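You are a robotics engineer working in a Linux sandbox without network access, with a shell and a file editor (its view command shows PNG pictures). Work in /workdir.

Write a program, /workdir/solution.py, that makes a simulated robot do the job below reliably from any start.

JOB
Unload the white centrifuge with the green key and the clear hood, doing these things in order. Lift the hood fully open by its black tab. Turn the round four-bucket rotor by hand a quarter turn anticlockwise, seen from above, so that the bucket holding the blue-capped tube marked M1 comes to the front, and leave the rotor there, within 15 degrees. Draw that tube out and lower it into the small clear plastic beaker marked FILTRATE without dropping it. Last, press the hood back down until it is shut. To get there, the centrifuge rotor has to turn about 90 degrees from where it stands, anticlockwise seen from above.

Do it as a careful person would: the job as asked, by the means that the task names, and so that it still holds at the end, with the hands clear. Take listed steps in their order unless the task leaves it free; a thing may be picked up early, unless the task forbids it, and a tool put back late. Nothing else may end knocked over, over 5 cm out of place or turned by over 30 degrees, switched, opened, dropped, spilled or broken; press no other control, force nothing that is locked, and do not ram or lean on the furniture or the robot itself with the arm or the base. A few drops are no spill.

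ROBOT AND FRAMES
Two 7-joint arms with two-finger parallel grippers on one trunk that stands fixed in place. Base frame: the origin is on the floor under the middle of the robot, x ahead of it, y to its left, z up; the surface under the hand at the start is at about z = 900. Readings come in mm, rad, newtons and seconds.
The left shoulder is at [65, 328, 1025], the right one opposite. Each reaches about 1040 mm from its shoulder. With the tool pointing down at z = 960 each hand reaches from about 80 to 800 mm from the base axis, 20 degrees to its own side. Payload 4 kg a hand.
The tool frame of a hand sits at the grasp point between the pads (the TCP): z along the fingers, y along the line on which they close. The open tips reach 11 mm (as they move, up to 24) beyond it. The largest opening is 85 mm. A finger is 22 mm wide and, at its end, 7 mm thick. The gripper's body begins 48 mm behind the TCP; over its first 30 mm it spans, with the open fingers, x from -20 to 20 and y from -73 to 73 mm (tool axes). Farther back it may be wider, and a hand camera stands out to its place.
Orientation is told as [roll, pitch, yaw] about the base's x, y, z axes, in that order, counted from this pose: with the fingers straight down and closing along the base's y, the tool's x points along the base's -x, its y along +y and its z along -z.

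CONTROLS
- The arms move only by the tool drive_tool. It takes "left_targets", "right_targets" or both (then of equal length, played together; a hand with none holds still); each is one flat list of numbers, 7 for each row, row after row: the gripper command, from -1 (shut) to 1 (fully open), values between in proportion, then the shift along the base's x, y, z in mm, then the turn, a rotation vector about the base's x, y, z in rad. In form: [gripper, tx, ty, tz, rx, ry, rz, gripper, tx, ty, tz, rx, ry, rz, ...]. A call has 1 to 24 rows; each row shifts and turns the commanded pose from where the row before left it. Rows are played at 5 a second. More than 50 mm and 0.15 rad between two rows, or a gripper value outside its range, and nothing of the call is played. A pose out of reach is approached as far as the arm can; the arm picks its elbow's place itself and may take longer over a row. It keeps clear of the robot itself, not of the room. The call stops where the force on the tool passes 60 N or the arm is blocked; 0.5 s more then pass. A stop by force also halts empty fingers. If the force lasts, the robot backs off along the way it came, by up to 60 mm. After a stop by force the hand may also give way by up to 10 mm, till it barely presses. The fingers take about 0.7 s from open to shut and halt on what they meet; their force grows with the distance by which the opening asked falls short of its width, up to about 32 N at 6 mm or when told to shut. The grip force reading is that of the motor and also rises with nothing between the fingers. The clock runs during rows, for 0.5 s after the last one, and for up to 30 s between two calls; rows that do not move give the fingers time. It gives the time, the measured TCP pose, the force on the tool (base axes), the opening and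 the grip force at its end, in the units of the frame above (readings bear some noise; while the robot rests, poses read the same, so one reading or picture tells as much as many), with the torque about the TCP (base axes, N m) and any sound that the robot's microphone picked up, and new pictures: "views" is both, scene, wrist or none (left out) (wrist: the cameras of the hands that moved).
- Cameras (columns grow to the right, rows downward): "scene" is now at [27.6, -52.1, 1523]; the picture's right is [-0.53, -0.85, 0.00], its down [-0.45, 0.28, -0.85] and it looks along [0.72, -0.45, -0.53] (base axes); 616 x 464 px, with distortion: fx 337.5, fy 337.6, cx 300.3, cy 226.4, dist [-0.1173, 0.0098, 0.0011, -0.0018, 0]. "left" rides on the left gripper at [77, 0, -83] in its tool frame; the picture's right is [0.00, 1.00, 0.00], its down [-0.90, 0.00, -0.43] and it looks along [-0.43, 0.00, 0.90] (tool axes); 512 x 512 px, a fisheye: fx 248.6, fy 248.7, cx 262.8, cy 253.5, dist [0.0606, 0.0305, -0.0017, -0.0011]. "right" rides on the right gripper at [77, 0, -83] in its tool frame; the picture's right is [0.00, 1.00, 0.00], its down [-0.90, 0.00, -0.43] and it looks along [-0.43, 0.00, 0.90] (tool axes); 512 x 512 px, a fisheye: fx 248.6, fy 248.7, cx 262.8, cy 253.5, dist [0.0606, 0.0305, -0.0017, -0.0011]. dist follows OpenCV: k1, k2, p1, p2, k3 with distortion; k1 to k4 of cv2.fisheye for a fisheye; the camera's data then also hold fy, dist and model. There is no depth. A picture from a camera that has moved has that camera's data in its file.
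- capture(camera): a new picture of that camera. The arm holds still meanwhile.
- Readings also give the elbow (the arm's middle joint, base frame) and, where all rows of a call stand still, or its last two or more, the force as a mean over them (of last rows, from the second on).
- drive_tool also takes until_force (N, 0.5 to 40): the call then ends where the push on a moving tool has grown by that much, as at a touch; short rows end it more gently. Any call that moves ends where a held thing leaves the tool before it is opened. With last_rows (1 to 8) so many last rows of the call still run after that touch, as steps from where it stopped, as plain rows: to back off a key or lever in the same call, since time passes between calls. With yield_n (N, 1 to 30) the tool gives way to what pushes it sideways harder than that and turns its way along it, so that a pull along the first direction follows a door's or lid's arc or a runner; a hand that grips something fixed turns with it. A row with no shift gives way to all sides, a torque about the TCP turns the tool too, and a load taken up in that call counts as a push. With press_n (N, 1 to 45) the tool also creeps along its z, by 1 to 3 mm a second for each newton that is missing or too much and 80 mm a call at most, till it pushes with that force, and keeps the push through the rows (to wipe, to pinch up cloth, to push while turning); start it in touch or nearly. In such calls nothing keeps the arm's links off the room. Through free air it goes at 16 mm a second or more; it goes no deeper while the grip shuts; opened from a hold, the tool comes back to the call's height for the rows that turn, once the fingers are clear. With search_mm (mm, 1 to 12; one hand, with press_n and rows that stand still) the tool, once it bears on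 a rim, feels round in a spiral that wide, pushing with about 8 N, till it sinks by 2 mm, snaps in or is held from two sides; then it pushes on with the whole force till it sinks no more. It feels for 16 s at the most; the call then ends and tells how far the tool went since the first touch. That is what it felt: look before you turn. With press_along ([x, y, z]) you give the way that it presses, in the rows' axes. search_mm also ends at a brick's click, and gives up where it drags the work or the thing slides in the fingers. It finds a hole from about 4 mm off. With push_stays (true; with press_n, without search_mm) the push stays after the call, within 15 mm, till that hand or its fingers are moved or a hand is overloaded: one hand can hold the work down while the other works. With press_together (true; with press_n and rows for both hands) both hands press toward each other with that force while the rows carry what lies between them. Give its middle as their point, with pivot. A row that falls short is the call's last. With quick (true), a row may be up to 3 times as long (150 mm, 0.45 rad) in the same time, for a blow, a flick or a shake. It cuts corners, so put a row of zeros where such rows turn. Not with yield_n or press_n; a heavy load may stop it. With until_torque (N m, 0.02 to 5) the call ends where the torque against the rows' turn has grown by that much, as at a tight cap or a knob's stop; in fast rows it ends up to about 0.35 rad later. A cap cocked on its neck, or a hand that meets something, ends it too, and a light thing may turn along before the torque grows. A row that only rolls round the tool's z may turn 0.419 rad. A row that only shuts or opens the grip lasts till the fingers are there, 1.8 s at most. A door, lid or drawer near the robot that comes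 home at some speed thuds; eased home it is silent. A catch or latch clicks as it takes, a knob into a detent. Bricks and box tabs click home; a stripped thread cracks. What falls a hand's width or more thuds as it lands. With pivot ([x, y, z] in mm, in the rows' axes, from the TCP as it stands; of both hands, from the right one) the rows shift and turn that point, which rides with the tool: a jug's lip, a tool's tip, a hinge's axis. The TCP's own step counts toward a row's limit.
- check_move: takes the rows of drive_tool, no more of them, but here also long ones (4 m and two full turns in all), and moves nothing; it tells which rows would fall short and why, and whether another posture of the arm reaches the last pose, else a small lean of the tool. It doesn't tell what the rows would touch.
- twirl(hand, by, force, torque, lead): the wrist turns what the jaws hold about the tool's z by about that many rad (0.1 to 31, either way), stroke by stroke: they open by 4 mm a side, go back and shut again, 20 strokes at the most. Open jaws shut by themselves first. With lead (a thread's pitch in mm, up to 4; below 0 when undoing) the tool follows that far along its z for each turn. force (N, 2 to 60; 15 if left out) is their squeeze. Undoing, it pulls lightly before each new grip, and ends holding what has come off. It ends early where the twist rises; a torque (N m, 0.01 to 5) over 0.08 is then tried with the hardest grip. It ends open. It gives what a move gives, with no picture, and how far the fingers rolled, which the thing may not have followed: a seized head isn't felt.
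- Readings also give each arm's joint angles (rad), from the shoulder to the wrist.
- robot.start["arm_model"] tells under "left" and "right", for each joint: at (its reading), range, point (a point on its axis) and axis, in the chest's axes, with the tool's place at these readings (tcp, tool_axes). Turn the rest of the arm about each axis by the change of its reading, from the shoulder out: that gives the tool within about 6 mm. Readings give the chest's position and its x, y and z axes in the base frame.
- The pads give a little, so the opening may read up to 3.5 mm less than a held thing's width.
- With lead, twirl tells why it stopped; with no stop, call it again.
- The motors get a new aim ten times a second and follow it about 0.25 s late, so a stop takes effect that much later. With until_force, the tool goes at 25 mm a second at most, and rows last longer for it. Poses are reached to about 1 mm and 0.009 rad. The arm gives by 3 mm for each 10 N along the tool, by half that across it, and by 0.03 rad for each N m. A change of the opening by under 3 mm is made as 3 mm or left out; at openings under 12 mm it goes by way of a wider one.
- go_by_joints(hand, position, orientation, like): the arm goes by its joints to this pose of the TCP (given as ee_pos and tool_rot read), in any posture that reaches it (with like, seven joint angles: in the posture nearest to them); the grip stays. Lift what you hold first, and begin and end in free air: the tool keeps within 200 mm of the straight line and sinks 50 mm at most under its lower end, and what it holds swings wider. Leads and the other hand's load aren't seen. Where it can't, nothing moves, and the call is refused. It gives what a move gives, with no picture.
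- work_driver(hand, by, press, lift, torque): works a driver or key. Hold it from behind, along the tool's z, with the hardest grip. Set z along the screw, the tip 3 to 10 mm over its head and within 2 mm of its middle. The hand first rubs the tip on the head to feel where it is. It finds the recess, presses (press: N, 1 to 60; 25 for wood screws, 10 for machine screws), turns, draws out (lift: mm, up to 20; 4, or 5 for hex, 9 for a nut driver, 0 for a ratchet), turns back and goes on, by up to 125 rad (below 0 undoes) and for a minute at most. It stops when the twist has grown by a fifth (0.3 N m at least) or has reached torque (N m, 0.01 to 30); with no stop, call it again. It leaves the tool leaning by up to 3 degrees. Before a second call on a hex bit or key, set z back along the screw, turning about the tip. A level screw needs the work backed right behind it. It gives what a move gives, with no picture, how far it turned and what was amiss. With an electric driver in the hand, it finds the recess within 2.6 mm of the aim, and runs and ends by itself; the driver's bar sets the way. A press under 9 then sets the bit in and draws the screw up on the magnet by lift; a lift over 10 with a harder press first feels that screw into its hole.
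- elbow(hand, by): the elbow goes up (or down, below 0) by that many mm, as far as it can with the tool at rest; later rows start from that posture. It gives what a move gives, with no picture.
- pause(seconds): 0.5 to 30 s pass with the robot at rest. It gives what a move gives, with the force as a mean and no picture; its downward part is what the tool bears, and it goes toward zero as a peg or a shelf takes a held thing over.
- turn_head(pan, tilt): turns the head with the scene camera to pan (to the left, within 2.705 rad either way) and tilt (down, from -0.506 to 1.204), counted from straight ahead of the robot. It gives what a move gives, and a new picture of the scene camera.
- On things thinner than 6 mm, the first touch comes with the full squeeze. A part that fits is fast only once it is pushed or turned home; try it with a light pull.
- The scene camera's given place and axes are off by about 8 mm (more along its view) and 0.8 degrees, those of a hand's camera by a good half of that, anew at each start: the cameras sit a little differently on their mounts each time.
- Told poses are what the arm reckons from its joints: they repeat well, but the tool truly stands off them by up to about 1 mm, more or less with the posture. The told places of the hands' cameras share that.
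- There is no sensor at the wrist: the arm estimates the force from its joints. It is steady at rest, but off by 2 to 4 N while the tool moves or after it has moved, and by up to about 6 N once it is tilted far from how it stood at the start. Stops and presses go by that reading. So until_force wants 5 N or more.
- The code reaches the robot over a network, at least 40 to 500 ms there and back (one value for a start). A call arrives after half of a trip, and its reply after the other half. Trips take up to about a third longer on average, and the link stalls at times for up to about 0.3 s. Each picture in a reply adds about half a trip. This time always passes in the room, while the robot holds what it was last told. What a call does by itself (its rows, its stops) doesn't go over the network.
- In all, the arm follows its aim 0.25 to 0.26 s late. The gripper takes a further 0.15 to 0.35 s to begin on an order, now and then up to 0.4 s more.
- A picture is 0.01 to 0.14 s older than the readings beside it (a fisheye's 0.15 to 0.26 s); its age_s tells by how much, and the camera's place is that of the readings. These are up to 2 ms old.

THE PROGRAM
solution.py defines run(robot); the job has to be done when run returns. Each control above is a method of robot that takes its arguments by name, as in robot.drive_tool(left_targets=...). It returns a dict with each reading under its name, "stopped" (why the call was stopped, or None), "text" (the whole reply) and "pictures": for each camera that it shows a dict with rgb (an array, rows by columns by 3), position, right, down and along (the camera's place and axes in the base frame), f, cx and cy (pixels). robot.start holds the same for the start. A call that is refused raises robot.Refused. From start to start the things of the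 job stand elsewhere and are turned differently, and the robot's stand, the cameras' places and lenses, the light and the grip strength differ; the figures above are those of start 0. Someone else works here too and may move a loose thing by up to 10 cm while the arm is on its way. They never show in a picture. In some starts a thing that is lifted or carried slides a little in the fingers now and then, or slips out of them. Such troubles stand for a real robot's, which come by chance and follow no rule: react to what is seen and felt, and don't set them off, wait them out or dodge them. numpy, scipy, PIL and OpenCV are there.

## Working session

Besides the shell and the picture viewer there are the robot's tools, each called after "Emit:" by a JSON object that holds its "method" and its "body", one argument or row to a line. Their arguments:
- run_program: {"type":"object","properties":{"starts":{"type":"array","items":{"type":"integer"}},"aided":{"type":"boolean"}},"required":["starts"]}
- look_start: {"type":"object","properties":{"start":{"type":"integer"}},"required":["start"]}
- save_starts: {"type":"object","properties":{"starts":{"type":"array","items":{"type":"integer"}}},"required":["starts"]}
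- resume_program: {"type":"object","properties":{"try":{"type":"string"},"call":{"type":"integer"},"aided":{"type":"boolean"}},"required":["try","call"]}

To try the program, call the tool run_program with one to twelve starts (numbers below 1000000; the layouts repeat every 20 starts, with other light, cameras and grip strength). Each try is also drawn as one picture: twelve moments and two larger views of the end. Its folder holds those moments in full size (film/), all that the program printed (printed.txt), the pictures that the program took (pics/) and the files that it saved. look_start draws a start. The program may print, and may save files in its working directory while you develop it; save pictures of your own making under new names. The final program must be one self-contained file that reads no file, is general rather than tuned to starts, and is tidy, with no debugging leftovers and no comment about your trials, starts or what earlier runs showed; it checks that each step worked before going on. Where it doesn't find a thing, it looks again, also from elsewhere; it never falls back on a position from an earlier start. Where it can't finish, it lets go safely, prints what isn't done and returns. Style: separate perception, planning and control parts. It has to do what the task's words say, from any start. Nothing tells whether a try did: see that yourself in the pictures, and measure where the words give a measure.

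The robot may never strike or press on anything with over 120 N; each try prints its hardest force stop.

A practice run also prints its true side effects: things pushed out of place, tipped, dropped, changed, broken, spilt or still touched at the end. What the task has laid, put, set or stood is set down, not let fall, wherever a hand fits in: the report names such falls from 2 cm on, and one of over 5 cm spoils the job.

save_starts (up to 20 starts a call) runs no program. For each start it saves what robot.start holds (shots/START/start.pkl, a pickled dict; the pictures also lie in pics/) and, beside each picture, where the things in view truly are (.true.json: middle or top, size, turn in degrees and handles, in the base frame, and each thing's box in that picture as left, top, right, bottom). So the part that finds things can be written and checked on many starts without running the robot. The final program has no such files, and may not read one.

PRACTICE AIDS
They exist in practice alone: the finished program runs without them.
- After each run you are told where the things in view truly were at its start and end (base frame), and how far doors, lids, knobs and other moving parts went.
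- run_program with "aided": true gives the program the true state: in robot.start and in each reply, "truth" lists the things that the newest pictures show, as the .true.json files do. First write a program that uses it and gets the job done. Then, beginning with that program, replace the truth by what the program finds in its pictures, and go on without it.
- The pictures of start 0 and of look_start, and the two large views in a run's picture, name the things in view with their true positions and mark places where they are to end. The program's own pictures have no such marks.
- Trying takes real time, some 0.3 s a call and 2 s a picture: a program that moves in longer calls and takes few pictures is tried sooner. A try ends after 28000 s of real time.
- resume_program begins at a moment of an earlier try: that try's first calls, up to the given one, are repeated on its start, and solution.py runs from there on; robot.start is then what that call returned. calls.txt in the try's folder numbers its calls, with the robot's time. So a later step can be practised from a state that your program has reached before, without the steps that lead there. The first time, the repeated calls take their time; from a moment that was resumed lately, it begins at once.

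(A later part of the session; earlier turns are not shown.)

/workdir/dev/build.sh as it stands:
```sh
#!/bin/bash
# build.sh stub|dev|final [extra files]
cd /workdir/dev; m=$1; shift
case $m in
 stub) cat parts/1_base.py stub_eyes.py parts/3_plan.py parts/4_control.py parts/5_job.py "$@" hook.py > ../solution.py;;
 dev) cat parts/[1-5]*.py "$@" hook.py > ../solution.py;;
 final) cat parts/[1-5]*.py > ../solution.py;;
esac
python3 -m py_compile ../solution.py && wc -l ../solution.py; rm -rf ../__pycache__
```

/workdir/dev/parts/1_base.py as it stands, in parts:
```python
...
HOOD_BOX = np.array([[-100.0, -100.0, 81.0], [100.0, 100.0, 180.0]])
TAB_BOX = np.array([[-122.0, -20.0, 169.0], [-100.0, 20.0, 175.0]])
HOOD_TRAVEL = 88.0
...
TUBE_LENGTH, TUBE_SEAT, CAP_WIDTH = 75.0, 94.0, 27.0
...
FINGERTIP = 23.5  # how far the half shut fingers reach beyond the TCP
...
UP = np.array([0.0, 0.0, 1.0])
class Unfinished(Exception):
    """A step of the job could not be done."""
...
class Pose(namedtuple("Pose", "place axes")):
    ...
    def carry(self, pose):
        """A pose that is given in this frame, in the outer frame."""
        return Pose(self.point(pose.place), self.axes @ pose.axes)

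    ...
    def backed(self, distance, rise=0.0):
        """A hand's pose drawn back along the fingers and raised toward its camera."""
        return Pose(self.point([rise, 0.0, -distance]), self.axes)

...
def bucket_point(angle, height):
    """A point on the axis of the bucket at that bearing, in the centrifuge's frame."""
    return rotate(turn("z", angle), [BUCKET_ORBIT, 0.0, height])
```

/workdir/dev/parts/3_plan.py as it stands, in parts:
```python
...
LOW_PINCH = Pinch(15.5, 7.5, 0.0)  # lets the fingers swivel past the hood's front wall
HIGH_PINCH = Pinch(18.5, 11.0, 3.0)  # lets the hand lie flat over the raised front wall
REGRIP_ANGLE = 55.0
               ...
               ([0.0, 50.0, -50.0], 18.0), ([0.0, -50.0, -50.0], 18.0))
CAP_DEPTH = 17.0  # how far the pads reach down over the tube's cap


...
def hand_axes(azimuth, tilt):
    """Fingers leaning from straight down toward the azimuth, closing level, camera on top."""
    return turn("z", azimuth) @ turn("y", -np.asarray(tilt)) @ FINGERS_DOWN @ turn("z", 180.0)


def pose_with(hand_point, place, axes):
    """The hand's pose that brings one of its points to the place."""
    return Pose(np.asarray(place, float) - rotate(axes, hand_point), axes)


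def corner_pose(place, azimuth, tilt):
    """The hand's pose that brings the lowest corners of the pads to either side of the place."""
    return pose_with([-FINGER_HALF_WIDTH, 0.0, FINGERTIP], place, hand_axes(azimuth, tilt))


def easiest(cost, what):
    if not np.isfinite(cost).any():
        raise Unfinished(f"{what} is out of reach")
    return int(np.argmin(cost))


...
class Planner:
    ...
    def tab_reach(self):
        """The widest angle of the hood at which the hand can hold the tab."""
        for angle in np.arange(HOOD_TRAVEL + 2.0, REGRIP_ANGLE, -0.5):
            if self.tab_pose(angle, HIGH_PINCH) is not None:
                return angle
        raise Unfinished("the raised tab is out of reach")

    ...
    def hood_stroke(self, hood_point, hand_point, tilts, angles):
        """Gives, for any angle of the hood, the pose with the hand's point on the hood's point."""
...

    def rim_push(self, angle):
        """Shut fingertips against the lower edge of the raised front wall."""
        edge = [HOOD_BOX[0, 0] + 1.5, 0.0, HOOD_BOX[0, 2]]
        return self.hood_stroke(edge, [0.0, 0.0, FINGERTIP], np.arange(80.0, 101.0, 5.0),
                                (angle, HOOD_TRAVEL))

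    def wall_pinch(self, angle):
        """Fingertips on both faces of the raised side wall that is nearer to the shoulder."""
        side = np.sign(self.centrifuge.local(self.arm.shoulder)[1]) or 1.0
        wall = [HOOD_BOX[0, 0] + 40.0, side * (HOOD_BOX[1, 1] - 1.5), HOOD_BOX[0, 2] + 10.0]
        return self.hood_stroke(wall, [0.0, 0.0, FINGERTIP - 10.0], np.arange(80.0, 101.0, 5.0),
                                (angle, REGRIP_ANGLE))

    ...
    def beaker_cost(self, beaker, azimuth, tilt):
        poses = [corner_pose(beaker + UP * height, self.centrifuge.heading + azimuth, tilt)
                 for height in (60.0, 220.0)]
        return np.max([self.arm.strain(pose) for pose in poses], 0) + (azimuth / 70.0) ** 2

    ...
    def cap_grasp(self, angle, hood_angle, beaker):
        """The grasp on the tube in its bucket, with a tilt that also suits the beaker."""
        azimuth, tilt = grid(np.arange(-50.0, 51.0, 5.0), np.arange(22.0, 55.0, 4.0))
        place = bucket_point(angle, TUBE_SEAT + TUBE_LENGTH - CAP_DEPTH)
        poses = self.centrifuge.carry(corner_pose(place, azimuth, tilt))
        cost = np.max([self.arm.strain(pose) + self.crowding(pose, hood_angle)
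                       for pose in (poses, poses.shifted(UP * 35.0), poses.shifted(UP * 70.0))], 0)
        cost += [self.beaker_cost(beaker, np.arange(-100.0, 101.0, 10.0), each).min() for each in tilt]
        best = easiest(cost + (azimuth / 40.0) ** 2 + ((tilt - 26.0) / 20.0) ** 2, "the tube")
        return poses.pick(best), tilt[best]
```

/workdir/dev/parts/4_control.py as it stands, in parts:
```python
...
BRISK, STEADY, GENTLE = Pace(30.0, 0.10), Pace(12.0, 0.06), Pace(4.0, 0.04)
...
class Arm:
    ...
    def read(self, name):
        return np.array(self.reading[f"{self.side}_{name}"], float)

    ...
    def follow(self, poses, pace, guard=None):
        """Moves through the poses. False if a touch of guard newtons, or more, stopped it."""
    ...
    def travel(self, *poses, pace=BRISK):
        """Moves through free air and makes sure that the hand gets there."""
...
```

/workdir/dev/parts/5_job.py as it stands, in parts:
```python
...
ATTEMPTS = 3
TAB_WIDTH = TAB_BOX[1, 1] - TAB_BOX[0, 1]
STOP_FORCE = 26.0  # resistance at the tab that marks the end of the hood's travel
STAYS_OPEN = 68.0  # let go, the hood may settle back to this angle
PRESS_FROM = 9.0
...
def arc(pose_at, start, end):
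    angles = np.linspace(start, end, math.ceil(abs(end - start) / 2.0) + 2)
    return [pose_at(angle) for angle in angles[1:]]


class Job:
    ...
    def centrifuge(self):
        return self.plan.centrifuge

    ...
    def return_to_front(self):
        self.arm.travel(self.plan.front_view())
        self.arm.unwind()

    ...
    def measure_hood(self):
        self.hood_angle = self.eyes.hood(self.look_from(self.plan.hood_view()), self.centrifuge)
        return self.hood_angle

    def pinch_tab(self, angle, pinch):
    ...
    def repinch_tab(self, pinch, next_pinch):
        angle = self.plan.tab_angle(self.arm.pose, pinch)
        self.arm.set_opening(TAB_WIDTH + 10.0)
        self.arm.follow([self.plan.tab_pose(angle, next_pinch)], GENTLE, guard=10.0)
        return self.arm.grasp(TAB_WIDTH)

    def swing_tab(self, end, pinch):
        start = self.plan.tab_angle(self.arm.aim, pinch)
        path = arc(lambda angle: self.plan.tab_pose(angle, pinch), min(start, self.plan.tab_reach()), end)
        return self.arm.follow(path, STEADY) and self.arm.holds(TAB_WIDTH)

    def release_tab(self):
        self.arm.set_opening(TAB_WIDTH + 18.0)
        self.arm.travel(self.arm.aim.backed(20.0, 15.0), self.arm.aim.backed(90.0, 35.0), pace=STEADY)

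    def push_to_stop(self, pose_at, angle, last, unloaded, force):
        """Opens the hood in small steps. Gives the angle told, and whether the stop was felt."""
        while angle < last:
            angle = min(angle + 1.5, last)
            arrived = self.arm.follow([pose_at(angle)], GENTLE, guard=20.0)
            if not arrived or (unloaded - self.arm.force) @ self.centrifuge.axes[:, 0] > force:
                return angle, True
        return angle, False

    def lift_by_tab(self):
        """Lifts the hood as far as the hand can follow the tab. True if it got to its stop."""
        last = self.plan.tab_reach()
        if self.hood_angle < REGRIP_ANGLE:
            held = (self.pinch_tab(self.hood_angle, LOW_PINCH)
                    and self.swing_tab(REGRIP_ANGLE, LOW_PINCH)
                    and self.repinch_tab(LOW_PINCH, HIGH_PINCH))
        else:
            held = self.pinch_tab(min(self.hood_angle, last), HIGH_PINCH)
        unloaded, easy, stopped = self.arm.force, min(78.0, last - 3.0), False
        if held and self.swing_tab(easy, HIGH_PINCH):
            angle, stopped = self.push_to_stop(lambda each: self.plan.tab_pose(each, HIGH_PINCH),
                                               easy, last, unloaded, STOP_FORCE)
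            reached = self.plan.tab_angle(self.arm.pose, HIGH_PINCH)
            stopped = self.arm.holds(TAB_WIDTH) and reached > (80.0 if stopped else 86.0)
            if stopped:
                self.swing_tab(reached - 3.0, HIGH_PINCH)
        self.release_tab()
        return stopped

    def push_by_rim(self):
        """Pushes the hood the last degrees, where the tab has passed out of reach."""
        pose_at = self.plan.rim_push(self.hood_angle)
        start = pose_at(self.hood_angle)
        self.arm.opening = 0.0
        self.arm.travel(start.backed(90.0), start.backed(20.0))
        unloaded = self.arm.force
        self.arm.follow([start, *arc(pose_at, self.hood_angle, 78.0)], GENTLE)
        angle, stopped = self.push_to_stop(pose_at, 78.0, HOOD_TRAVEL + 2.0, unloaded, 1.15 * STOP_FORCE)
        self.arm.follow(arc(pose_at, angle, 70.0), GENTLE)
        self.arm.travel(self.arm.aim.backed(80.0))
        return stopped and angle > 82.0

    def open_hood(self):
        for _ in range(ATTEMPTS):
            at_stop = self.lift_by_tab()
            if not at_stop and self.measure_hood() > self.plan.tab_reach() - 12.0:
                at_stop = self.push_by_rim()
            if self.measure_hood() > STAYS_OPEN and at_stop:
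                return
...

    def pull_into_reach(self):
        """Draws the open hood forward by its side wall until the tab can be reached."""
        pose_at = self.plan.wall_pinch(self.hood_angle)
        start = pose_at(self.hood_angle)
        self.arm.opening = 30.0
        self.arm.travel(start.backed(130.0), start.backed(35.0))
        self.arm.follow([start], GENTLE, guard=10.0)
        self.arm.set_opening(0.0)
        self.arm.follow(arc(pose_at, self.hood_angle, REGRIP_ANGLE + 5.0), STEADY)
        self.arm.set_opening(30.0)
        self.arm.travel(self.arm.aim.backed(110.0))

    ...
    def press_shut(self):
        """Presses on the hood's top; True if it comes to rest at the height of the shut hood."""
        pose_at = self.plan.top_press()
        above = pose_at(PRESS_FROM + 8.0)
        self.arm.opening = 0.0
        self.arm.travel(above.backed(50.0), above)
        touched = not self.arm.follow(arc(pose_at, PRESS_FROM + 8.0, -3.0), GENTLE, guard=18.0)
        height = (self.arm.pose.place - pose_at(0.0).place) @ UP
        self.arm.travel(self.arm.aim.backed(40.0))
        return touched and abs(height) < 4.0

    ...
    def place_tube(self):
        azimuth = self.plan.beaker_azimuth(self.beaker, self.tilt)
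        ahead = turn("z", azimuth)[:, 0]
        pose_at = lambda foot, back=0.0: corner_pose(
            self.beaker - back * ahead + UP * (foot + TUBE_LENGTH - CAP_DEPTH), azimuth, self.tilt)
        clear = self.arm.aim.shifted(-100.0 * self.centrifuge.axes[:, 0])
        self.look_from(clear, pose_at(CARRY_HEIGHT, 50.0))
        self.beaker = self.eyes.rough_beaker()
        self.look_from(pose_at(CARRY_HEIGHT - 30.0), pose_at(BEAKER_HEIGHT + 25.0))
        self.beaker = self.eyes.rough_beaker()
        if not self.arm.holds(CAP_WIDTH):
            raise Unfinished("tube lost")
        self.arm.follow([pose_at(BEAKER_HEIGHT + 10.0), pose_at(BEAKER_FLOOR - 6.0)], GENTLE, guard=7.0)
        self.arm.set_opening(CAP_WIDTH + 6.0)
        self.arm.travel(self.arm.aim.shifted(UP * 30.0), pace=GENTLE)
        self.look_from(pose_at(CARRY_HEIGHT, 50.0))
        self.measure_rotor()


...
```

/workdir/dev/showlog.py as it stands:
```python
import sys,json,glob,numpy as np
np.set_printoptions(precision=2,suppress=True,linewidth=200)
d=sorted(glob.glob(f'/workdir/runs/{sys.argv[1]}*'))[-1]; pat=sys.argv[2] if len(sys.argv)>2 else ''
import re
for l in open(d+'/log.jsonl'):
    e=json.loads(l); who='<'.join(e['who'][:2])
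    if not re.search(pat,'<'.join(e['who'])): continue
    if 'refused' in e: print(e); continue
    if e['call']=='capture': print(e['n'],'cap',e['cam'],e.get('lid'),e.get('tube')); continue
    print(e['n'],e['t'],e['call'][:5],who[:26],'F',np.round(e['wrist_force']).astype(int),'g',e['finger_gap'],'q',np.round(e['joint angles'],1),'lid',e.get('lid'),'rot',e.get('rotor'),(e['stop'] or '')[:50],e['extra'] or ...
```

```bash
cd /workdir/dev; python3 - <<'EOF'
import re
p='parts/3_plan.py'; s=open(p).read()
old=s[s.index('    def rim_push(self, angle):'):s.index('    def wall_pinch(self, angle):')]
new='''    def final_push(self, angle):
        """Shut fingertips behind the raised tab, or behind the wall's edge if that is too far."""
        tilts, angles = np.arange(85.0, 101.0, 5.0), (angle, HOOD_TRAVEL + 4.0)
        tab = [TAB_BOX[:, 0].mean() + 1.0, 0.0, TAB_BOX[0, 2]]
        edge = [HOOD_BOX[0, 0] + 1.5, 0.0, HOOD_BOX[0, 2]]
        try:
            return self.hood_stroke(tab, [0.0, 0.0, FINGERTIP], tilts, angles)
        except Unfinished:
            return self.hood_stroke(edge, [0.0, 0.0, FINGERTIP], tilts - 5.0, angles)

'''
s=s.replace(old,new)
s=s.replace('''CAP_DEPTH = 17.0  # how far the pads reach down over the tube's cap
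''','''CAP_DEPTH = 14.5  # how far the pads reach down over the tube's cap
''')
s=s.replace('''def easiest(cost''','''def tube_pose(foot, azimuth, tilt):
    """The hand's pose that holds the upright tube by its cap, with its foot at the place."""
    return pose_with([-5.0, 0.0, FINGERTIP], foot + UP * (TUBE_LENGTH - CAP_DEPTH), hand_axes(azimuth, tilt))


def easiest(cost''')
s=s.replace('''        poses = [corner_pose(beaker + UP * height, self.centrifuge.heading + azimuth, tilt)
                 for height in (60.0, 220.0)]''','''        poses = [tube_pose(beaker + UP * height, self.centrifuge.heading + azimuth, tilt)
                 for height in (0.0, 165.0)]''')
s=s.replace('''        place = bucket_point(angle, TUBE_SEAT + TUBE_LENGTH - CAP_DEPTH)
        poses = self.centrifuge.carry(corner_pose(place, azimuth, tilt))''','''        poses = self.centrifuge.carry(tube_pose(bucket_point(angle, TUBE_SEAT), azimuth, tilt))''')
open(p,'w').write(s)

p='parts/5_job.py'; s=open(p).read()
old=s[s.index('    def push_to_stop('):s.index('    def pull_into_reach(')]
new='''    def lift_by_tab(self):
        last = min(FREE_SWING, self.plan.tab_reach())
        if self.hood_angle < REGRIP_ANGLE:
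            held = (self.pinch_tab(self.hood_angle, LOW_PINCH)
                    and self.swing_tab(REGRIP_ANGLE, LOW_PINCH)
                    and self.repinch_tab(LOW_PINCH, HIGH_PINCH))
        else:
            held = self.pinch_tab(min(self.hood_angle, last), HIGH_PINCH)
        if held:
            self.swing_tab(last, HIGH_PINCH)
        self.release_tab()

    def push_to_stop(self):
        """Pushes the hood through its stiff last degrees. True if its stop was felt."""
        pose_at = self.plan.final_push(self.hood_angle)
        start = pose_at(self.hood_angle)
        self.arm.opening = 0.0
        self.arm.travel(start.backed(70.0), start.backed(20.0))
        unloaded = self.arm.force
        self.arm.follow([start, *arc(pose_at, self.hood_angle, FREE_SWING + 2.0)], GENTLE, guard=25.0)
        for angle in np.arange(FREE_SWING + 4.0, HOOD_TRAVEL + 6.0, 1.25):
            self.arm.follow([pose_at(angle)], GENTLE)
            resistance = (unloaded - self.arm.force) @ self.centrifuge.axes[:, 0]
            if resistance > STOP_FORCE:
                break
        self.arm.follow(arc(pose_at, angle, STAYS_OPEN), GENTLE)
        self.arm.travel(self.arm.aim.backed(70.0))
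        return resistance > STOP_FORCE and angle > HOOD_TRAVEL - 2.5

    def open_hood(self):
        for _ in range(ATTEMPTS):
            if self.hood_angle < STAYS_OPEN:
                self.lift_by_tab()
            if self.measure_hood() > STAYS_OPEN and self.push_to_stop() and self.measure_hood() > STAYS_OPEN:
                return
            self.return_to_front()
        raise Unfinished("the hood does not open fully")

'''
s=s.replace(old,new)
s=s.replace('''STOP_FORCE = 26.0  # resistance at the tab that marks the end of the hood's travel
STAYS_OPEN = 68.0 ''','''FREE_SWING = 77.0  # up to this angle the hood moves easily
STOP_FORCE = 41.0  # resistance that marks the end of the hood's travel
STAYS_OPEN = 66.0 ''')
s=s.replace("arc(pose_at, PRESS_FROM + 8.0, -3.0), GENTLE, guard=18.0)","arc(pose_at, PRESS_FROM + 8.0, -8.0), GENTLE, guard=15.0)")
s=s.replace('''        pose_at = lambda foot, back=0.0: corner_pose(
            self.beaker - back * ahead + UP * (foot + TUBE_LENGTH - CAP_DEPTH), azimuth, self.tilt)''','''        pose_at = lambda foot, back=0.0: tube_pose(self.beaker - back * ahead + UP * foot, azimuth, self.tilt)''')
open(p,'w').write(s)
EOF
./build.sh stub
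```

```text
772 ../solution.py
```

Emit:
{"method": "run_program", "body": {
  "starts": [1,7,10,12,14,19],
  "aided": true
}}

```text
start 1: the program ran to its end; ended at 192 s after 93 calls; force stops 0; side effects: none; picture: runs/011_start1/film.png
truly, at the start (base frame, mm): centrifuge lid middle [737.0, 568.0, 1047.0], turned to -0.0 degrees (shut 0.0, open 88.0); centrifuge rotor middle [739.0, 569.0, 996.0], turned to -0.0 degrees (shut 0.0, open 360.0); centrifuge tube middle [705.0, 603.0, 1031.0], turned 135.0 degrees; plastic beaker middle [711.0, 89.0, 935.0], turned -133.0 degrees; centrifuge tube middle [445.0, 460.0, 941.0], turned -51.0 degrees; centrifuge tube middle [412.0, 493.0, 941.0], turned -41.0 degrees; centrifuge tube middle [380.0, 525.0, 941.0], turned -43.0 degrees; tube rack middle [396.0, 509.0, 915.0], turned -45.0 degrees; centrifuge start key middle [680.0, 425.0, 963.0], slid to -0.0 (shut 0.0, open 3.0); water bath start key middle [384.0, 695.0, 959.0], slid to -0.0 (shut 0.0, open 3.0); water bath temp dial middle [327.0, 737.0, 961.0], turned to 0.0 degrees (shut 0.0, open 180.0)
truly, at the end (base frame, mm): centrifuge lid middle [737.0, 567.0, 1047.0], turned to -0.0 degrees (shut 0.0, open 88.0); centrifuge rotor middle [739.0, 568.0, 996.0], turned to 88.0 degrees (shut 0.0, open 360.0); centrifuge tube middle [709.0, 87.0, 941.0], turned -171.0 degrees; plastic beaker middle [711.0, 89.0, 935.0], turned -133.0 degrees; centrifuge start key middle [679.0, 425.0, 963.0], slid to -0.0 (shut 0.0, open 3.0); centrifuge tube middle [445.0, 460.0, 941.0], turned -51.0 degrees; centrifuge tube middle [412.0, 493.0, 941.0], turned -41.0 degrees; centrifuge middle [714.0, 544.0, 968.0], turned -45.0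 degrees; centrifuge tube middle [380.0, 525.0, 941.0], turned -43.0 degrees; tube rack middle [396.0, 509.0, 915.0], turned -45.0 degrees; water bath start key middle [384.0, 695.0, 959.0], slid to -0.0 (shut 0.0, open 3.0); mud bench third unit top drawer middle [680.0, 256.0, 768.0], slid to 0.0 (shut 0.0, open 400.0)
truly, parts that move: centrifuge lid turns from 0 (shut) to 88 (open) degrees: -0 at the start, -0 to 87 on the way, -0 at the end; centrifuge rotor turns from 0 (shut) to 360 (open) degrees: -0 at the start, -0.5 to 88 on the way, 88 at the end; centrifuge start key slides from 0 (shut) to 3 (open) mm: -0 at the start, -0 to -0 on the way, -0 at the end; water bath start key slides from 0 (shut) to 3 (open) mm: -0 at the start, -0 to -0 on the way, -0 at the end; water bath temp dial turns from 0 (shut) to 180 (open) degrees: 0 at the start, 0 to 0 on the way, 0 at the end; mud bench third unit top drawer slides from 0 (shut) to 400 (open) mm: 0 at the start, 0 to 0 on the way, 0 at the end; filter vent valve turns from 0 (shut) to 90 (open) degrees: 90 at the start, 90 to 90 on the way, 90 at the end; water bath hood turns from 0 (shut) to 88 (open) degrees: -0 at the start, -0 to -0 on the way, -0 at the end
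Done.

start 7: the program ran to its end; ended at 192 s after 84 calls; force stops 0; side effects: none; picture: runs/011_start7/film.png
truly, at the start (base frame, mm): centrifuge lid middle [873.0, 230.0, 1047.0], turned to -0.0 degrees (shut 0.0, open 88.0); centrifuge rotor middle [875.0, 230.0, 996.0], turned to -0.0 degrees (shut 0.0, open 360.0); centrifuge tube middle [875.0, 278.0, 1031.0], turned 90.0 degrees; plastic beaker middle [583.0, -145.0, 935.0], turned -158.0 degrees; centrifuge tube middle [590.0, 361.0, 941.0], turned -96.0 degrees; centrifuge tube middle [590.0, 407.0, 941.0], turned -86.0 degrees; centrifuge tube middle [590.0, 453.0, 941.0], turned -88.0 degrees; tube rack middle [590.0, 430.0, 915.0], turned -90.0 degrees; filter pump switch middle [761.0, -270.0, 965.0], turned to 0.0 degrees (shut 0.0, open 90.0); centrifuge start key middle [732.0, 170.0, 963.0], slid to -0.0 (shut 0.0, open 3.0); water bath start key middle [712.0, 570.0, 959.0], slid to -0.0 (shut 0.0, open 3.0)
truly, at the end (base frame, mm): centrifuge lid middle [1018.0, 230.0, 1099.0], turned to 76.6 degrees (shut 0.0, open 88.0); centrifuge rotor middle [875.0, 230.0, 996.0], turned to -1.0 degrees (shut 0.0, open 360.0); centrifuge tube middle [876.0, 278.0, 1031.0], turned 89.0 degrees; plastic beaker middle [583.0, -145.0, 935.0], turned -158.0 degrees; centrifuge middle [840.0, 230.0, 968.0], turned -90.0 degrees; centrifuge start key middle [731.0, 170.0, 963.0], slid to -0.0 (shut 0.0, open 3.0); centrifuge tube middle [590.0, 361.0, 941.0], turned -96.0 degrees; centrifuge plug middle [1089.0, 180.0, 1100.0], turned -90.0 degrees; centrifuge tube middle [590.0, 407.0, 941.0], turned -86.0 degrees; centrifuge cord middle [1053.0, 176.0, 978.0]; centrifuge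 tube middle [590.0, 453.0, 941.0], turned -88.0 degrees; water bath start key middle [712.0, 570.0, 959.0], slid to -0.0 (shut 0.0, open 3.0); tube rack middle [590.0, 430.0, 915.0], turned -90.0 degrees; water bath plug middle [1089.0, 515.0, 1100.0], turned -90.0 degrees; water bath cord middle [1027.0, 548.0, 966.0]; water bath hood middle [851.0, 670.0, 1061.0], turned to -0.0 degrees (shut 0.0, open 88.0)
truly, parts that move: centrifuge lid turns from 0 (shut) to 88 (open) degrees: -0 at the start, -0 to 86.6 on the way, 76.6 at the end; centrifuge rotor turns from 0 (shut) to 360 (open) degrees: -0 at the start, -1 to 0.1 on the way, -1 at the end; filter pump switch turns from 0 (shut) to 90 (open) degrees: 0 at the start, 0 to 0 on the way, 0 at the end; centrifuge start key slides from 0 (shut) to 3 (open) mm: -0 at the start, -0 to -0 on the way, -0 at the end; water bath start key slides from 0 (shut) to 3 (open) mm: -0 at the start, -0 to -0 on the way, -0 at the end; mud bench third unit top drawer slides from 0 (shut) to 400 (open) mm: 0 at the start, 0 to 0 on the way, 0 at the end; filter vent valve turns from 0 (shut) to 90 (open) degrees: 90 at the start, 90 to 90 on the way, 90 at the end; water bath temp dial turns from 0 (shut) to 180 (open) degrees: 0 at the start, 0 to 0 on the way, 0 at the end
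Stopped: the rotor does not come to the front. Not done: turn the rotor, draw the tube, lower the tube into the beaker, shut the hood.

start 10: the program ran to its end; ended at 200 s after 97 calls; force stops 0; side effects: none; picture: runs/011_start10/film.png
truly, at the start (base frame, mm): centrifuge lid middle [709.0, -525.0, 1047.0], turned to -0.0 degrees (shut 0.0, open 88.0); centrifuge rotor middle [711.0, -527.0, 996.0], turned to -0.0 degrees (shut 0.0, open 360.0); centrifuge tube middle [745.0, -493.0, 1031.0], turned 45.0 degrees; plastic beaker middle [228.0, -474.0, 935.0], turned -12.0 degrees; centrifuge start key middle [567.0, -468.0, 963.0], slid to -0.0 (shut 0.0, open 3.0); centrifuge tube middle [602.0, -233.0, 941.0], turned -141.0 degrees; centrifuge tube middle [634.0, -200.0, 941.0], turned -131.0 degrees; tube rack middle [651.0, -184.0, 915.0], turned -135.0 degrees; mud bench third unit top drawer middle [398.0, -468.0, 768.0], slid to 0.0 (shut 0.0, open 400.0); centrifuge tube middle [667.0, -168.0, 941.0], turned -133.0 degrees; centrifuge middle [686.0, -502.0, 968.0], turned -135.0 degrees
truly, at the end (base frame, mm): centrifuge lid middle [709.0, -525.0, 1047.0], turned to -0.0 degrees (shut 0.0, open 88.0); centrifuge rotor middle [711.0, -527.0, 996.0], turned to 87.3 degrees (shut 0.0, open 360.0); centrifuge tube middle [228.0, -472.0, 941.0], turned 62.0 degrees; plastic beaker middle [228.0, -471.0, 935.0], turned -11.0 degrees; centrifuge start key middle [567.0, -468.0, 963.0], slid to -0.0 (shut 0.0, open 3.0); centrifuge tube middle [602.0, -233.0, 941.0], turned -141.0 degrees; centrifuge tube middle [634.0, -200.0, 941.0], turned -131.0 degrees; centrifuge middle [686.0, -502.0, 968.0], turned -135.0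 degrees; centrifuge tube middle [667.0, -168.0, 941.0], turned -133.0 degrees; tube rack middle [651.0, -184.0, 915.0], turned -135.0 degrees; water bath start key middle [836.0, -171.0, 959.0], slid to -0.0 (shut 0.0, open 3.0); mud bench third unit top drawer middle [398.0, -468.0, 768.0], slid to 0.0 (shut 0.0, open 400.0)
truly, parts that move: centrifuge lid turns from 0 (shut) to 88 (open) degrees: -0 at the start, -0 to 86.5 on the way, -0 at the end; centrifuge rotor turns from 0 (shut) to 360 (open) degrees: -0 at the start, -2.5 to 87.3 on the way, 87.3 at the end; centrifuge start key slides from 0 (shut) to 3 (open) mm: -0 at the start, -0 to -0 on the way, -0 at the end; mud bench third unit top drawer slides from 0 (shut) to 400 (open) mm: 0 at the start, 0 to 0 on the way, 0 at the end; water bath start key slides from 0 (shut) to 3 (open) mm: -0 at the start, -0 to -0 on the way, -0 at the end; filter vent valve turns from 0 (shut) to 90 (open) degrees: 90 at the start, 90 to 90 on the way, 90 at the end; water bath temp dial turns from 0 (shut) to 180 (open) degrees: 0 at the start, 0 to 0 on the way, 0 at the end; water bath hood turns from 0 (shut) to 88 (open) degrees: -0 at the start, -0 to -0 on the way, -0 at the end
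Done.

start 12: the program ran to its end; ended at 240 s after 94 calls; force stops 0; side effects: none; picture: runs/011_start12/film.png
truly, at the start (base frame, mm): centrifuge lid middle [873.0, 130.0, 1047.0], turned to -0.0 degrees (shut 0.0, open 88.0); centrifuge rotor middle [875.0, 130.0, 996.0], turned to -0.0 degrees (shut 0.0, open 360.0); centrifuge tube middle [875.0, 178.0, 1031.0], turned 90.0 degrees; plastic beaker middle [486.0, -170.0, 935.0], turned -85.0 degrees; centrifuge tube middle [590.0, 353.0, 941.0], turned -88.0 degrees; centrifuge tube middle [590.0, 307.0, 941.0], turned -86.0 degrees; centrifuge tube middle [590.0, 261.0, 941.0], turned -96.0 degrees; tube rack middle [590.0, 330.0, 915.0], turned -90.0 degrees; water bath start key middle [712.0, 470.0, 959.0], slid to -0.0 (shut 0.0, open 3.0); water bath temp dial middle [702.0, 540.0, 961.0], turned to 0.0 degrees (shut 0.0, open 180.0); filter pump switch middle [761.0, -370.0, 965.0], turned to 0.0 degrees (shut 0.0, open 90.0); microfibre cloth middle [552.0, 649.0, 901.0], its own corners [[411.0, 819.0, 866.0], [412.0, 496.0, 862.0], [706.0, 487.0, 903.0], [710.0, 805.0, 905.0]], 96% lying open
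truly, at the end (base frame, mm): centrifuge lid middle [872.0, 129.0, 1047.0], turned to -0.0 degrees (shut 0.0, open 88.0); centrifuge rotor middle [874.0, 129.0, 996.0], turned to 91.4 degrees (shut 0.0, open 360.0); centrifuge tube middle [486.0, -171.0, 941.0], turned -170.0 degrees; plastic beaker middle [485.0, -170.0, 935.0], turned -85.0 degrees; centrifuge start key middle [731.0, 70.0, 963.0], slid to -0.0 (shut 0.0, open 3.0); centrifuge tube middle [590.0, 261.0, 941.0], turned -96.0 degrees; centrifuge tube middle [590.0, 307.0, 941.0], turned -86.0 degrees; centrifuge middle [839.0, 130.0, 968.0], turned -90.0 degrees; centrifuge tube middle [590.0, 353.0, 941.0], turned -88.0 degrees; tube rack middle [590.0, 330.0, 915.0], turned -90.0 degrees; water bath start key middle [712.0, 470.0, 959.0], slid to -0.0 (shut 0.0, open 3.0); filter pump switch middle [761.0, -370.0, 965.0], turned to 0.0 degrees (shut 0.0, open 90.0); mud bench third unit top drawer middle [612.0, -50.0, 768.0], slid to 0.0 (shut 0.0, open 400.0)
truly, parts that move: centrifuge lid turns from 0 (shut) to 88 (open) degrees: -0 at the start, -0 to 86.8 on the way, -0 at the end; centrifuge rotor turns from 0 (shut) to 360 (open) degrees: -0 at the start, -0.4 to 91.4 on the way, 91.4 at the end; water bath start key slides from 0 (shut) to 3 (open) mm: -0 at the start, -0 to -0 on the way, -0 at the end; water bath temp dial turns from 0 (shut) to 180 (open) degrees: 0 at the start, 0 to 0 on the way, 0 at the end; filter pump switch turns from 0 (shut) to 90 (open) degrees: 0 at the start, 0 to 0 on the way, 0 at the end; centrifuge start key slides from 0 (shut) to 3 (open) mm: -0 at the start, -0 to -0 on the way, -0 at the end; mud bench third unit top drawer slides from 0 (shut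) to 400 (open) mm: 0 at the start, 0 to 0 on the way, 0 at the end; filter vent valve turns from 0 (shut) to 90 (open) degrees: 90 at the start, 90 to 90 on the way, 90 at the end
Done.

start 14: the program ran to its end; ended at 212 s after 103 calls; force stops 0; side effects: none; picture: runs/011_start14/film.png
truly, at the start (base frame, mm): centrifuge lid middle [923.0, 130.0, 1047.0], turned to -0.0 degrees (shut 0.0, open 88.0); centrifuge rotor middle [925.0, 130.0, 996.0], turned to -0.0 degrees (shut 0.0, open 360.0); centrifuge tube middle [925.0, 178.0, 1031.0], turned 90.0 degrees; plastic beaker middle [522.0, -47.0, 935.0], turned 37.0 degrees; centrifuge tube middle [640.0, 353.0, 941.0], turned -88.0 degrees; centrifuge tube middle [640.0, 307.0, 941.0], turned -86.0 degrees; centrifuge tube middle [640.0, 261.0, 941.0], turned -96.0 degrees; tube rack middle [640.0, 330.0, 915.0], turned -90.0 degrees; water bath start key middle [762.0, 470.0, 959.0], slid to -0.0 (shut 0.0, open 3.0)
truly, at the end (base frame, mm): centrifuge lid middle [922.0, 130.0, 1047.0], turned to -0.0 degrees (shut 0.0, open 88.0); centrifuge rotor middle [925.0, 130.0, 996.0], turned to 87.7 degrees (shut 0.0, open 360.0); centrifuge tube middle [521.0, -48.0, 941.0], turned -175.0 degrees; plastic beaker middle [522.0, -48.0, 935.0], turned 37.0 degrees; centrifuge start key middle [781.0, 70.0, 963.0], slid to -0.0 (shut 0.0, open 3.0); centrifuge tube middle [640.0, 261.0, 941.0], turned -96.0 degrees; centrifuge tube middle [640.0, 307.0, 941.0], turned -86.0 degrees; centrifuge middle [890.0, 130.0, 968.0], turned -90.0 degrees; centrifuge tube middle [640.0, 353.0, 941.0], turned -88.0 degrees; tube rack middle [640.0, 330.0, 915.0], turned -90.0 degrees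; water bath start key middle [762.0, 470.0, 959.0], slid to -0.0 (shut 0.0, open 3.0); mud bench third unit top drawer middle [662.0, -50.0, 768.0], slid to 0.0 (shut 0.0, open 400.0)
truly, parts that move: centrifuge lid turns from 0 (shut) to 88 (open) degrees: -0 at the start, -0 to 86.8 on the way, -0 at the end; centrifuge rotor turns from 0 (shut) to 360 (open) degrees: -0 at the start, -1.3 to 87.9 on the way, 87.7 at the end; water bath start key slides from 0 (shut) to 3 (open) mm: -0 at the start, -0 to -0 on the way, -0 at the end; centrifuge start key slides from 0 (shut) to 3 (open) mm: -0 at the start, -0 to -0 on the way, -0 at the end; mud bench third unit top drawer slides from 0 (shut) to 400 (open) mm: 0 at the start, 0 to 0 on the way, 0 at the end; water bath temp dial turns from 0 (shut) to 180 (open) degrees: 0 at the start, 0 to 0 on the way, 0 at the end; water bath hood turns from 0 (shut) to 88 (open) degrees: -0 at the start, -0 to -0 on the way, -0 at the end; mud bench third unit second drawer slides from 0 (shut) to 400 (open) mm: 0 at the start, 0 to 0 on the way, 0 at the end
Done.

start 19: the program ran to its end; ended at 242 s after 107 calls; force stops 0; side effects: none; picture: runs/011_start19/film.png
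truly, at the start (base frame, mm): centrifuge lid middle [923.0, 80.0, 1047.0], turned to -0.0 degrees (shut 0.0, open 88.0); centrifuge rotor middle [925.0, 80.0, 996.0], turned to -0.0 degrees (shut 0.0, open 360.0); centrifuge tube middle [925.0, 128.0, 1031.0], turned 90.0 degrees; plastic beaker middle [671.0, 90.0, 935.0], turned 162.0 degrees; centrifuge tube middle [640.0, 303.0, 941.0], turned -88.0 degrees; centrifuge tube middle [640.0, 257.0, 941.0], turned -86.0 degrees; centrifuge tube middle [640.0, 211.0, 941.0], turned -96.0 degrees; tube rack middle [640.0, 280.0, 915.0], turned -90.0 degrees; microfibre cloth middle [602.0, 599.0, 901.0], its own corners [[461.0, 769.0, 866.0], [462.0, 446.0, 862.0], [756.0, 437.0, 903.0], [760.0, 755.0, 905.0]], 96% lying open; water bath start key middle [762.0, 420.0, 959.0], slid to -0.0 (shut 0.0, open 3.0); water bath temp dial middle [752.0, 490.0, 961.0], turned to 0.0 degrees (shut 0.0, open 180.0)
truly, at the end (base frame, mm): centrifuge lid middle [923.0, 80.0, 1047.0], turned to -0.0 degrees (shut 0.0, open 88.0); centrifuge rotor middle [925.0, 80.0, 996.0], turned to 88.1 degrees (shut 0.0, open 360.0); centrifuge tube middle [671.0, 94.0, 941.0], turned -164.0 degrees; plastic beaker middle [670.0, 91.0, 935.0], turned 162.0 degrees; centrifuge start key middle [781.0, 20.0, 963.0], slid to -0.0 (shut 0.0, open 3.0); centrifuge tube middle [640.0, 211.0, 941.0], turned -96.0 degrees; centrifuge tube middle [640.0, 257.0, 941.0], turned -86.0 degrees; centrifuge middle [890.0, 80.0, 968.0], turned -90.0 degrees; centrifuge tube middle [640.0, 303.0, 941.0], turned -88.0 degrees; tube rack middle [640.0, 280.0, 915.0], turned -90.0 degrees; water bath start key middle [762.0, 420.0, 959.0], slid to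 -0.0 (shut 0.0, open 3.0); mud bench third unit top drawer middle [662.0, -100.0, 768.0], slid to 0.0 (shut 0.0, open 400.0)
truly, parts that move: centrifuge lid turns from 0 (shut) to 88 (open) degrees: -0 at the start, -0 to 86.5 on the way, -0 at the end; centrifuge rotor turns from 0 (shut) to 360 (open) degrees: -0 at the start, -1.9 to 88.6 on the way, 88.1 at the end; water bath start key slides from 0 (shut) to 3 (open) mm: -0 at the start, -0 to -0 on the way, -0 at the end; water bath temp dial turns from 0 (shut) to 180 (open) degrees: 0 at the start, 0 to 0 on the way, 0 at the end; centrifuge start key slides from 0 (shut) to 3 (open) mm: -0 at the start, -0 to -0 on the way, -0 at the end; mud bench third unit top drawer slides from 0 (shut) to 400 (open) mm: 0 at the start, 0 to 0 on the way, 0 at the end; water bath hood turns from 0 (shut) to 88 (open) degrees: -0 at the start, -0 to -0 on the way, -0 at the end; mud bench third unit second drawer slides from 0 (shut) to 400 (open) mm: 0 at the start, 0 to 0 on the way, 0 at the end
Done.
```

```bash
cd /workdir/dev; python3 showlog.py 011_start7 turn_rotor | cut -c1-200 | head -20; echo; python3 showlog.py 011_start19 'open_hood|shut_hood' | cut -c1-200 | tail -52
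```

```text
40 90.7 drive return_to_front<measure_ro F [-1  1  2] g 85.2 q [ 0.2  0.2 -0.   1.5  0.2  0.8 -0.4] lid 78.1 rot 0.0  
41 cap left 78.1 [[[875.0, 278.0, 1031.0], 0]]
42 94.0 drive turn_bucket<turn_rotor F [-2  1  2] g 52.5 q [-0.1  0.7 -0.2  0.9 -0.1  0.8  0.4] lid 78.1 rot 0.0  
43 96.6 drive turn_bucket<turn_rotor F [-2  0  3] g 52.5 q [-0.1  0.8 -0.2  0.9 -0.1  0.7  0.4] lid 78.1 rot 0.0  
44 102.3 drive turn_bucket<turn_rotor F [-1  1  2] g 38.1 q [-0.1  0.8 -0.2  0.9 -0.1  0.7  0.4] lid 77.9 rot 0.1  
45 103.5 drive turn_bucket<turn_rotor F [-1 -1  3] g 51.9 q [-0.1  0.8 -0.2  0.9 -0.1  0.7  0.3] lid 77.8 rot 0.1  
46 106.4 drive turn_bucket<turn_rotor F [0 0 1] g 51.9 q [-0.2  0.6 -0.2  1.  -0.1  0.8  0.4] lid 77.8 rot 0.1  
47 109.0 drive return_to_front<measure_ro F [-1  0  2] g 85.2 q [ 0.2  0.2 -0.   1.5  0.2  0.9 -0.4] lid 77.8 rot 0.1  
48 cap left 77.8 [[[875.0, 278.0, 1031.0], 0]]
49 112.2 drive turn_bucket<turn_rotor F [-2  0  4] g 51.9 q [-0.1  0.7 -0.2  0.9 -0.1  0.8  0.4] lid 77.8 rot 0.1  
50 114.9 drive turn_bucket<turn_rotor F [-2 -1  2] g 51.9 q [-0.1  0.8 -0.2  0.9 -0.1  0.7  0.4] lid 77.8 rot 0.1  
51 116.2 drive turn_bucket<turn_rotor F [-2 -1  3] g 38.1 q [-0.1  0.8 -0.2  0.9 -0.1  0.7  0.4] lid 77.8 rot -0.0  
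52 117.2 drive turn_bucket<turn_rotor F [-2 -1  2] g 51.9 q [-0.1  0.8 -0.2  0.9 -0.1  0.7  0.4] lid 77.7 rot -0.0  
53 120.1 drive turn_bucket<turn_rotor F [-1 -1  2] g 51.9 q [-0.2  0.6 -0.2  1.  -0.1  0.8  0.4] lid 77.7 rot -0.0  
54 122.7 drive return_to_front<measure_ro F [-1  0  2] g 85.2 q [ 0.3  0.2 -0.   1.5  0.2  0.8 -0.4] lid 77.7 rot -0.0  
55 cap left 77.7 [[[875.0, 278.0, 1031.0], 0]]
56 125.9 drive turn_bucket<turn_rotor F [-2  0  3] g 51.9 q [-0.1  0.7 -0.2  1.  -0.1  0.7  0.4] lid 77.7 rot -0.0  
57 128.6 drive turn_bucket<turn_rotor F [-2  1  2] g 51.9 q [-0.1  0.8 -0.2  0.9 -0.1  0.7  0.4] lid 77.7 rot -0.0  
58 134.2 drive turn_bucket<turn_rotor F [-2  0  2] g 38.1 q [-0.1  0.8 -0.2  0.9 -0.1  0.7  0.4] lid 77.5 rot -0.0  
59 135.4 drive turn_bucket<turn_rotor F [-2  0  2] g 51.9 q [-0.1  0.8 -0.2  0.9 -0.1  0.7  0.4] lid 77.4 rot 0.0  

13 27.6 drive pinch_tab<lift_by_tab F [-2 -2 -1] g 58.4 q [ 0.4  0.7 -0.1  1.   0.4  0.9 -0.6] lid -0.0 rot -0.0  
14 30.6 drive pinch_tab<lift_by_tab F [-2 -2  0] g 58.4 q [ 0.4  0.7 -0.1  1.   0.4  0.8 -0.6] lid -0.0 rot -0.0  
15 32.6 drive pinch_tab<lift_by_tab F [-1 -2  0] g 40.0 q [ 0.4  0.7 -0.1  1.   0.4  0.8 -0.6] lid -0.0 rot -0.0  
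16 38.0 drive swing_tab<lift_by_tab F [ -1  -2 -12] g 40.0 q [ 0.6  0.9  0.6  0.8  0.8  0.2 -1.3] lid 55.6 rot 0.0  
17 39.9 drive repinch_tab<lift_by_tab F [-2 -3 -4] g 49.6 q [ 0.6  0.9  0.6  0.8  0.8  0.2 -1.3] lid 55.6 rot 0.0  
18 41.8 drive repinch_tab<lift_by_tab F [-3 -3 -4] g 49.6 q [ 0.6  1.   0.7  0.8  0.8  0.2 -1.4] lid 55.6 rot 0.0  
19 44.0 drive repinch_tab<lift_by_tab F [-2 -6 -4] g 40.0 q [ 0.6  1.   0.7  0.8  0.8  0.2 -1.4] lid 55.6 rot 0.0  
20 47.0 drive swing_tab<lift_by_tab F [-9 -4 -7] g 40.4 q [ 0.4  1.3  1.   0.2  0.6  0.  -1.6] lid 76.4 rot -0.0  
21 49.3 drive release_tab<lift_by_tab F [-2 -3 -6] g 58.0 q [ 0.4  1.3  1.   0.2  0.6  0.  -1.6] lid 73.7 rot -0.0  
22 52.5 drive release_tab<lift_by_tab F [ 0 -5 -5] g 58.0 q [ 0.8  1.2  1.5  1.   0.3 -0.5 -1.5] lid 68.9 rot -0.0  
23 56.7 drive look_from<measure_hood F [-1 -4 -2] g 58.0 q [ 0.4  0.7 -0.2  0.8  0.8  0.7 -0.8] lid 68.9 rot -0.0  
24 cap left 68.9 [[[925.0, 128.0, 1031.0], 0]]
25 60.6 drive push_to_stop<open_hood F [-2 -5 -4] g 0.0 q [ 0.7  0.9  0.7  1.1  1.4  0.1 -1.9] lid 68.9 rot -0.0  
26 64.8 drive push_to_stop<open_hood F [-12  -2  -4] g 0.0 q [ 0.5  0.9  0.3  0.8  1.2  0.3 -1.4] lid 78.5 rot -0.0  
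27 66.6 drive push_to_stop<open_hood F [-17  -2  -5] g 0.0 q [ 0.5  1.   0.2  0.7  1.1  0.3 -1.3] lid 80.0 rot -0.0  
28 68.3 drive push_to_stop<open_hood F [-18  -1  -5] g 0.0 q [ 0.4  1.   0.2  0.7  1.1  0.3 -1.3] lid 81.0 rot -0.0  
29 70.2 drive push_to_stop<open_hood F [-24  -1  -4] g 0.0 q [ 0.4  1.   0.2  0.7  1.1  0.4 -1.3] lid 81.8 rot -0.0  
30 71.9 drive push_to_stop<open_hood F [-28   0  -6] g 0.0 q [ 0.4  1.   0.1  0.6  1.1  0.4 -1.2] lid 82.8 rot -0.0  
31 73.7 drive push_to_stop<open_hood F [-32   0  -7] g 0.0 q [ 0.4  1.   0.1  0.6  1.1  0.4 -1.2] lid 83.7 rot -0.0  
32 75.5 drive push_to_stop<open_hood F [-36   1  -8] g 0.0 q [ 0.4  1.   0.1  0.6  1.1  0.4 -1.2] lid 84.7 rot -0.0  
33 77.2 drive push_to_stop<open_hood F [-40   1  -8] g 0.0 q [ 0.4  1.   0.1  0.5  1.   0.4 -1.1] lid 85.5 rot -0.0  
34 79.0 drive push_to_stop<open_hood F [-46   3  -8] g 0.0 q [ 0.4  1.   0.   0.5  1.   0.4 -1.1] lid 86.5 rot -0.0  
35 84.6 drive push_to_stop<open_hood F [-1 -4 -3] g 0.0 q [ 0.7  0.9  0.6  1.   1.4  0.1 -1.9] lid 77.9 rot -0.0  
36 86.8 drive push_to_stop<open_hood F [-1 -4 -4] g 0.0 q [ 1.1  1.   1.3  1.3  1.2 -0.2 -2.1] lid 77.9 rot -0.0  
37 89.8 drive look_from<measure_hood F [-1 -4 -4] g 0.0 q [ 0.4  0.7 -0.2  0.8  0.9  0.7 -0.9] lid 77.9 rot -0.0  
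38 cap left 77.9 [[[925.0, 128.0, 1031.0], 0]]
82 187.4 drive look_from<measure_hood F [-2 -4 -3] g 84.8 q [ 0.7  0.7  0.5  0.9  0.1  0.6 -0.5] lid 76.9 rot 88.1  
83 cap left 76.9 [[[671.0, 94.0, 941.0], 0]]
84 190.8 drive pull_into_reach<shut_hood F [-2 -3 -3] g 30.4 q [ 0.5  0.9  0.6  1.1  0.2 -0.1 -0.6] lid 76.9 rot 88.1  
85 194.0 drive pull_into_reach<shut_hood F [-1 -4 -2] g 30.4 q [ 0.5  1.   0.6  0.9  0.2 -0.  -0.6] lid 76.9 rot 88.1  
86 195.6 drive pull_into_reach<shut_hood F [-3 -5 -2] g 2.8 q [ 0.5  1.   0.6  0.9  0.2 -0.  -0.6] lid 76.8 rot 88.1  
87 198.0 drive pull_into_reach<shut_hood F [ 3 -5 -2] g 2.8 q [ 0.6  0.9  0.7  1.2  0.1 -0.2 -0.6] lid 60.6 rot 88.1  
88 200.0 drive pull_into_reach<shut_hood F [-1 -4 -4] g 30.0 q [ 0.6  0.9  0.7  1.2  0.1 -0.2 -0.6] lid 60.5 rot 88.1  
89 202.2 drive pull_into_reach<shut_hood F [-1 -4 -5] g 30.0 q [ 0.8  0.7  0.9  1.6  0.  -0.3 -0.6] lid 60.5 rot 88.1  
90 204.6 drive look_from<measure_hood F [-2 -3 -2] g 30.0 q [ 0.7  0.7  0.6  0.8  0.1  0.6 -0.5] lid 60.5 rot 88.1  
91 cap left 60.5 [[[671.0, 94.0, 941.0], 0]]
92 207.6 drive pinch_tab<lower_by_tab F [-1 -4 -3] g 58.0 q [ 0.7  1.   1.   0.9 -0.  -0.1 -0.7] lid 60.5 rot 88.1  
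93 210.6 drive pinch_tab<lower_by_tab F [-2 -4 -4] g 58.0 q [ 0.6  1.1  0.9  0.7 -0.   0.  -0.7] lid 60.5 rot 88.1  
94 212.4 drive pinch_tab<lower_by_tab F [-1 -6 -4] g 40.0 q [ 0.6  1.1  0.9  0.7 -0.   0.  -0.8] lid 60.6 rot 88.1  
95 214.3 drive swing_tab<lower_by_tab F [ 2 -7 -2] g 40.0 q [ 0.7  1.   0.9  0.8  0.   0.1 -0.7] lid 54.9 rot 88.1  
96 215.7 drive repinch_tab<lower_by_tab F [-1 -3 -4] g 49.6 q [ 0.7  1.   0.9  0.8  0.   0.1 -0.7] lid 54.9 rot 88.1  
97 217.5 drive repinch_tab<lower_by_tab F [-1 -4 -4] g 49.6 q [ 0.7  1.   0.8  0.8  0.   0.2 -0.7] lid 54.9 rot 88.1  
98 219.3 drive repinch_tab<lower_by_tab F [-1 -4 -4] g 40.0 q [ 0.7  1.   0.8  0.8  0.   0.2 -0.7] lid 54.9 rot 88.1  
99 224.0 drive swing_tab<lower_by_tab F [ 0 -4  0] g 40.0 q [ 0.6  0.7  0.4  0.9 -0.   0.8 -0.4] lid 8.0 rot 88.1  
100 225.3 drive release_tab<lower_by_tab F [ 0 -3  0] g 57.6 q [ 0.6  0.7  0.4  0.9 -0.   0.8 -0.4] lid 7.9 rot 88.1  
101 228.5 drive release_tab<lower_by_tab F [ 0 -2 -2] g 57.6 q [ 0.6  0.6  0.4  0.8 -0.   1.1 -0.4] lid 7.9 rot 88.1  
102 230.7 drive press_shut<shut_hood F [-2 -4 -2] g 0.0 q [ 0.5  0.8  0.4  0.6 -0.   0.9 -0.4] lid 7.9 rot 88.1  
103 234.3 drive press_shut<shut_hood F [ 1 -2  0] g 0.0 q [ 0.6  0.7  0.4  0.9  0.   0.7 -0.4] lid 3.1 rot 88.1  
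104 237.0 drive press_shut<shut_hood F [ 0 -4  0] g 0.0 q [ 0.7  0.7  0.5  1.   0.   0.6 -0.4] lid -0.0 rot 88.1 stopped in row 10 (left hand): the force on the to ['heard: thud']
105 238.8 drive press_shut<shut_hood F [ 0 -1 -2] g 0.0 q [ 0.7  0.6  0.5  1.1  0.   0.6 -0.4] lid -0.0 rot 88.1  
106 241.2 drive look_from<shut_hood F [-1 -2  0] g 85.2 q [ 0.8  0.5  0.5  1.1  0.1  1.  -0.4] lid -0.0 rot 88.1  
107 cap left -0.0 [[[671.0, 94.0, 941.0], 0]]
```

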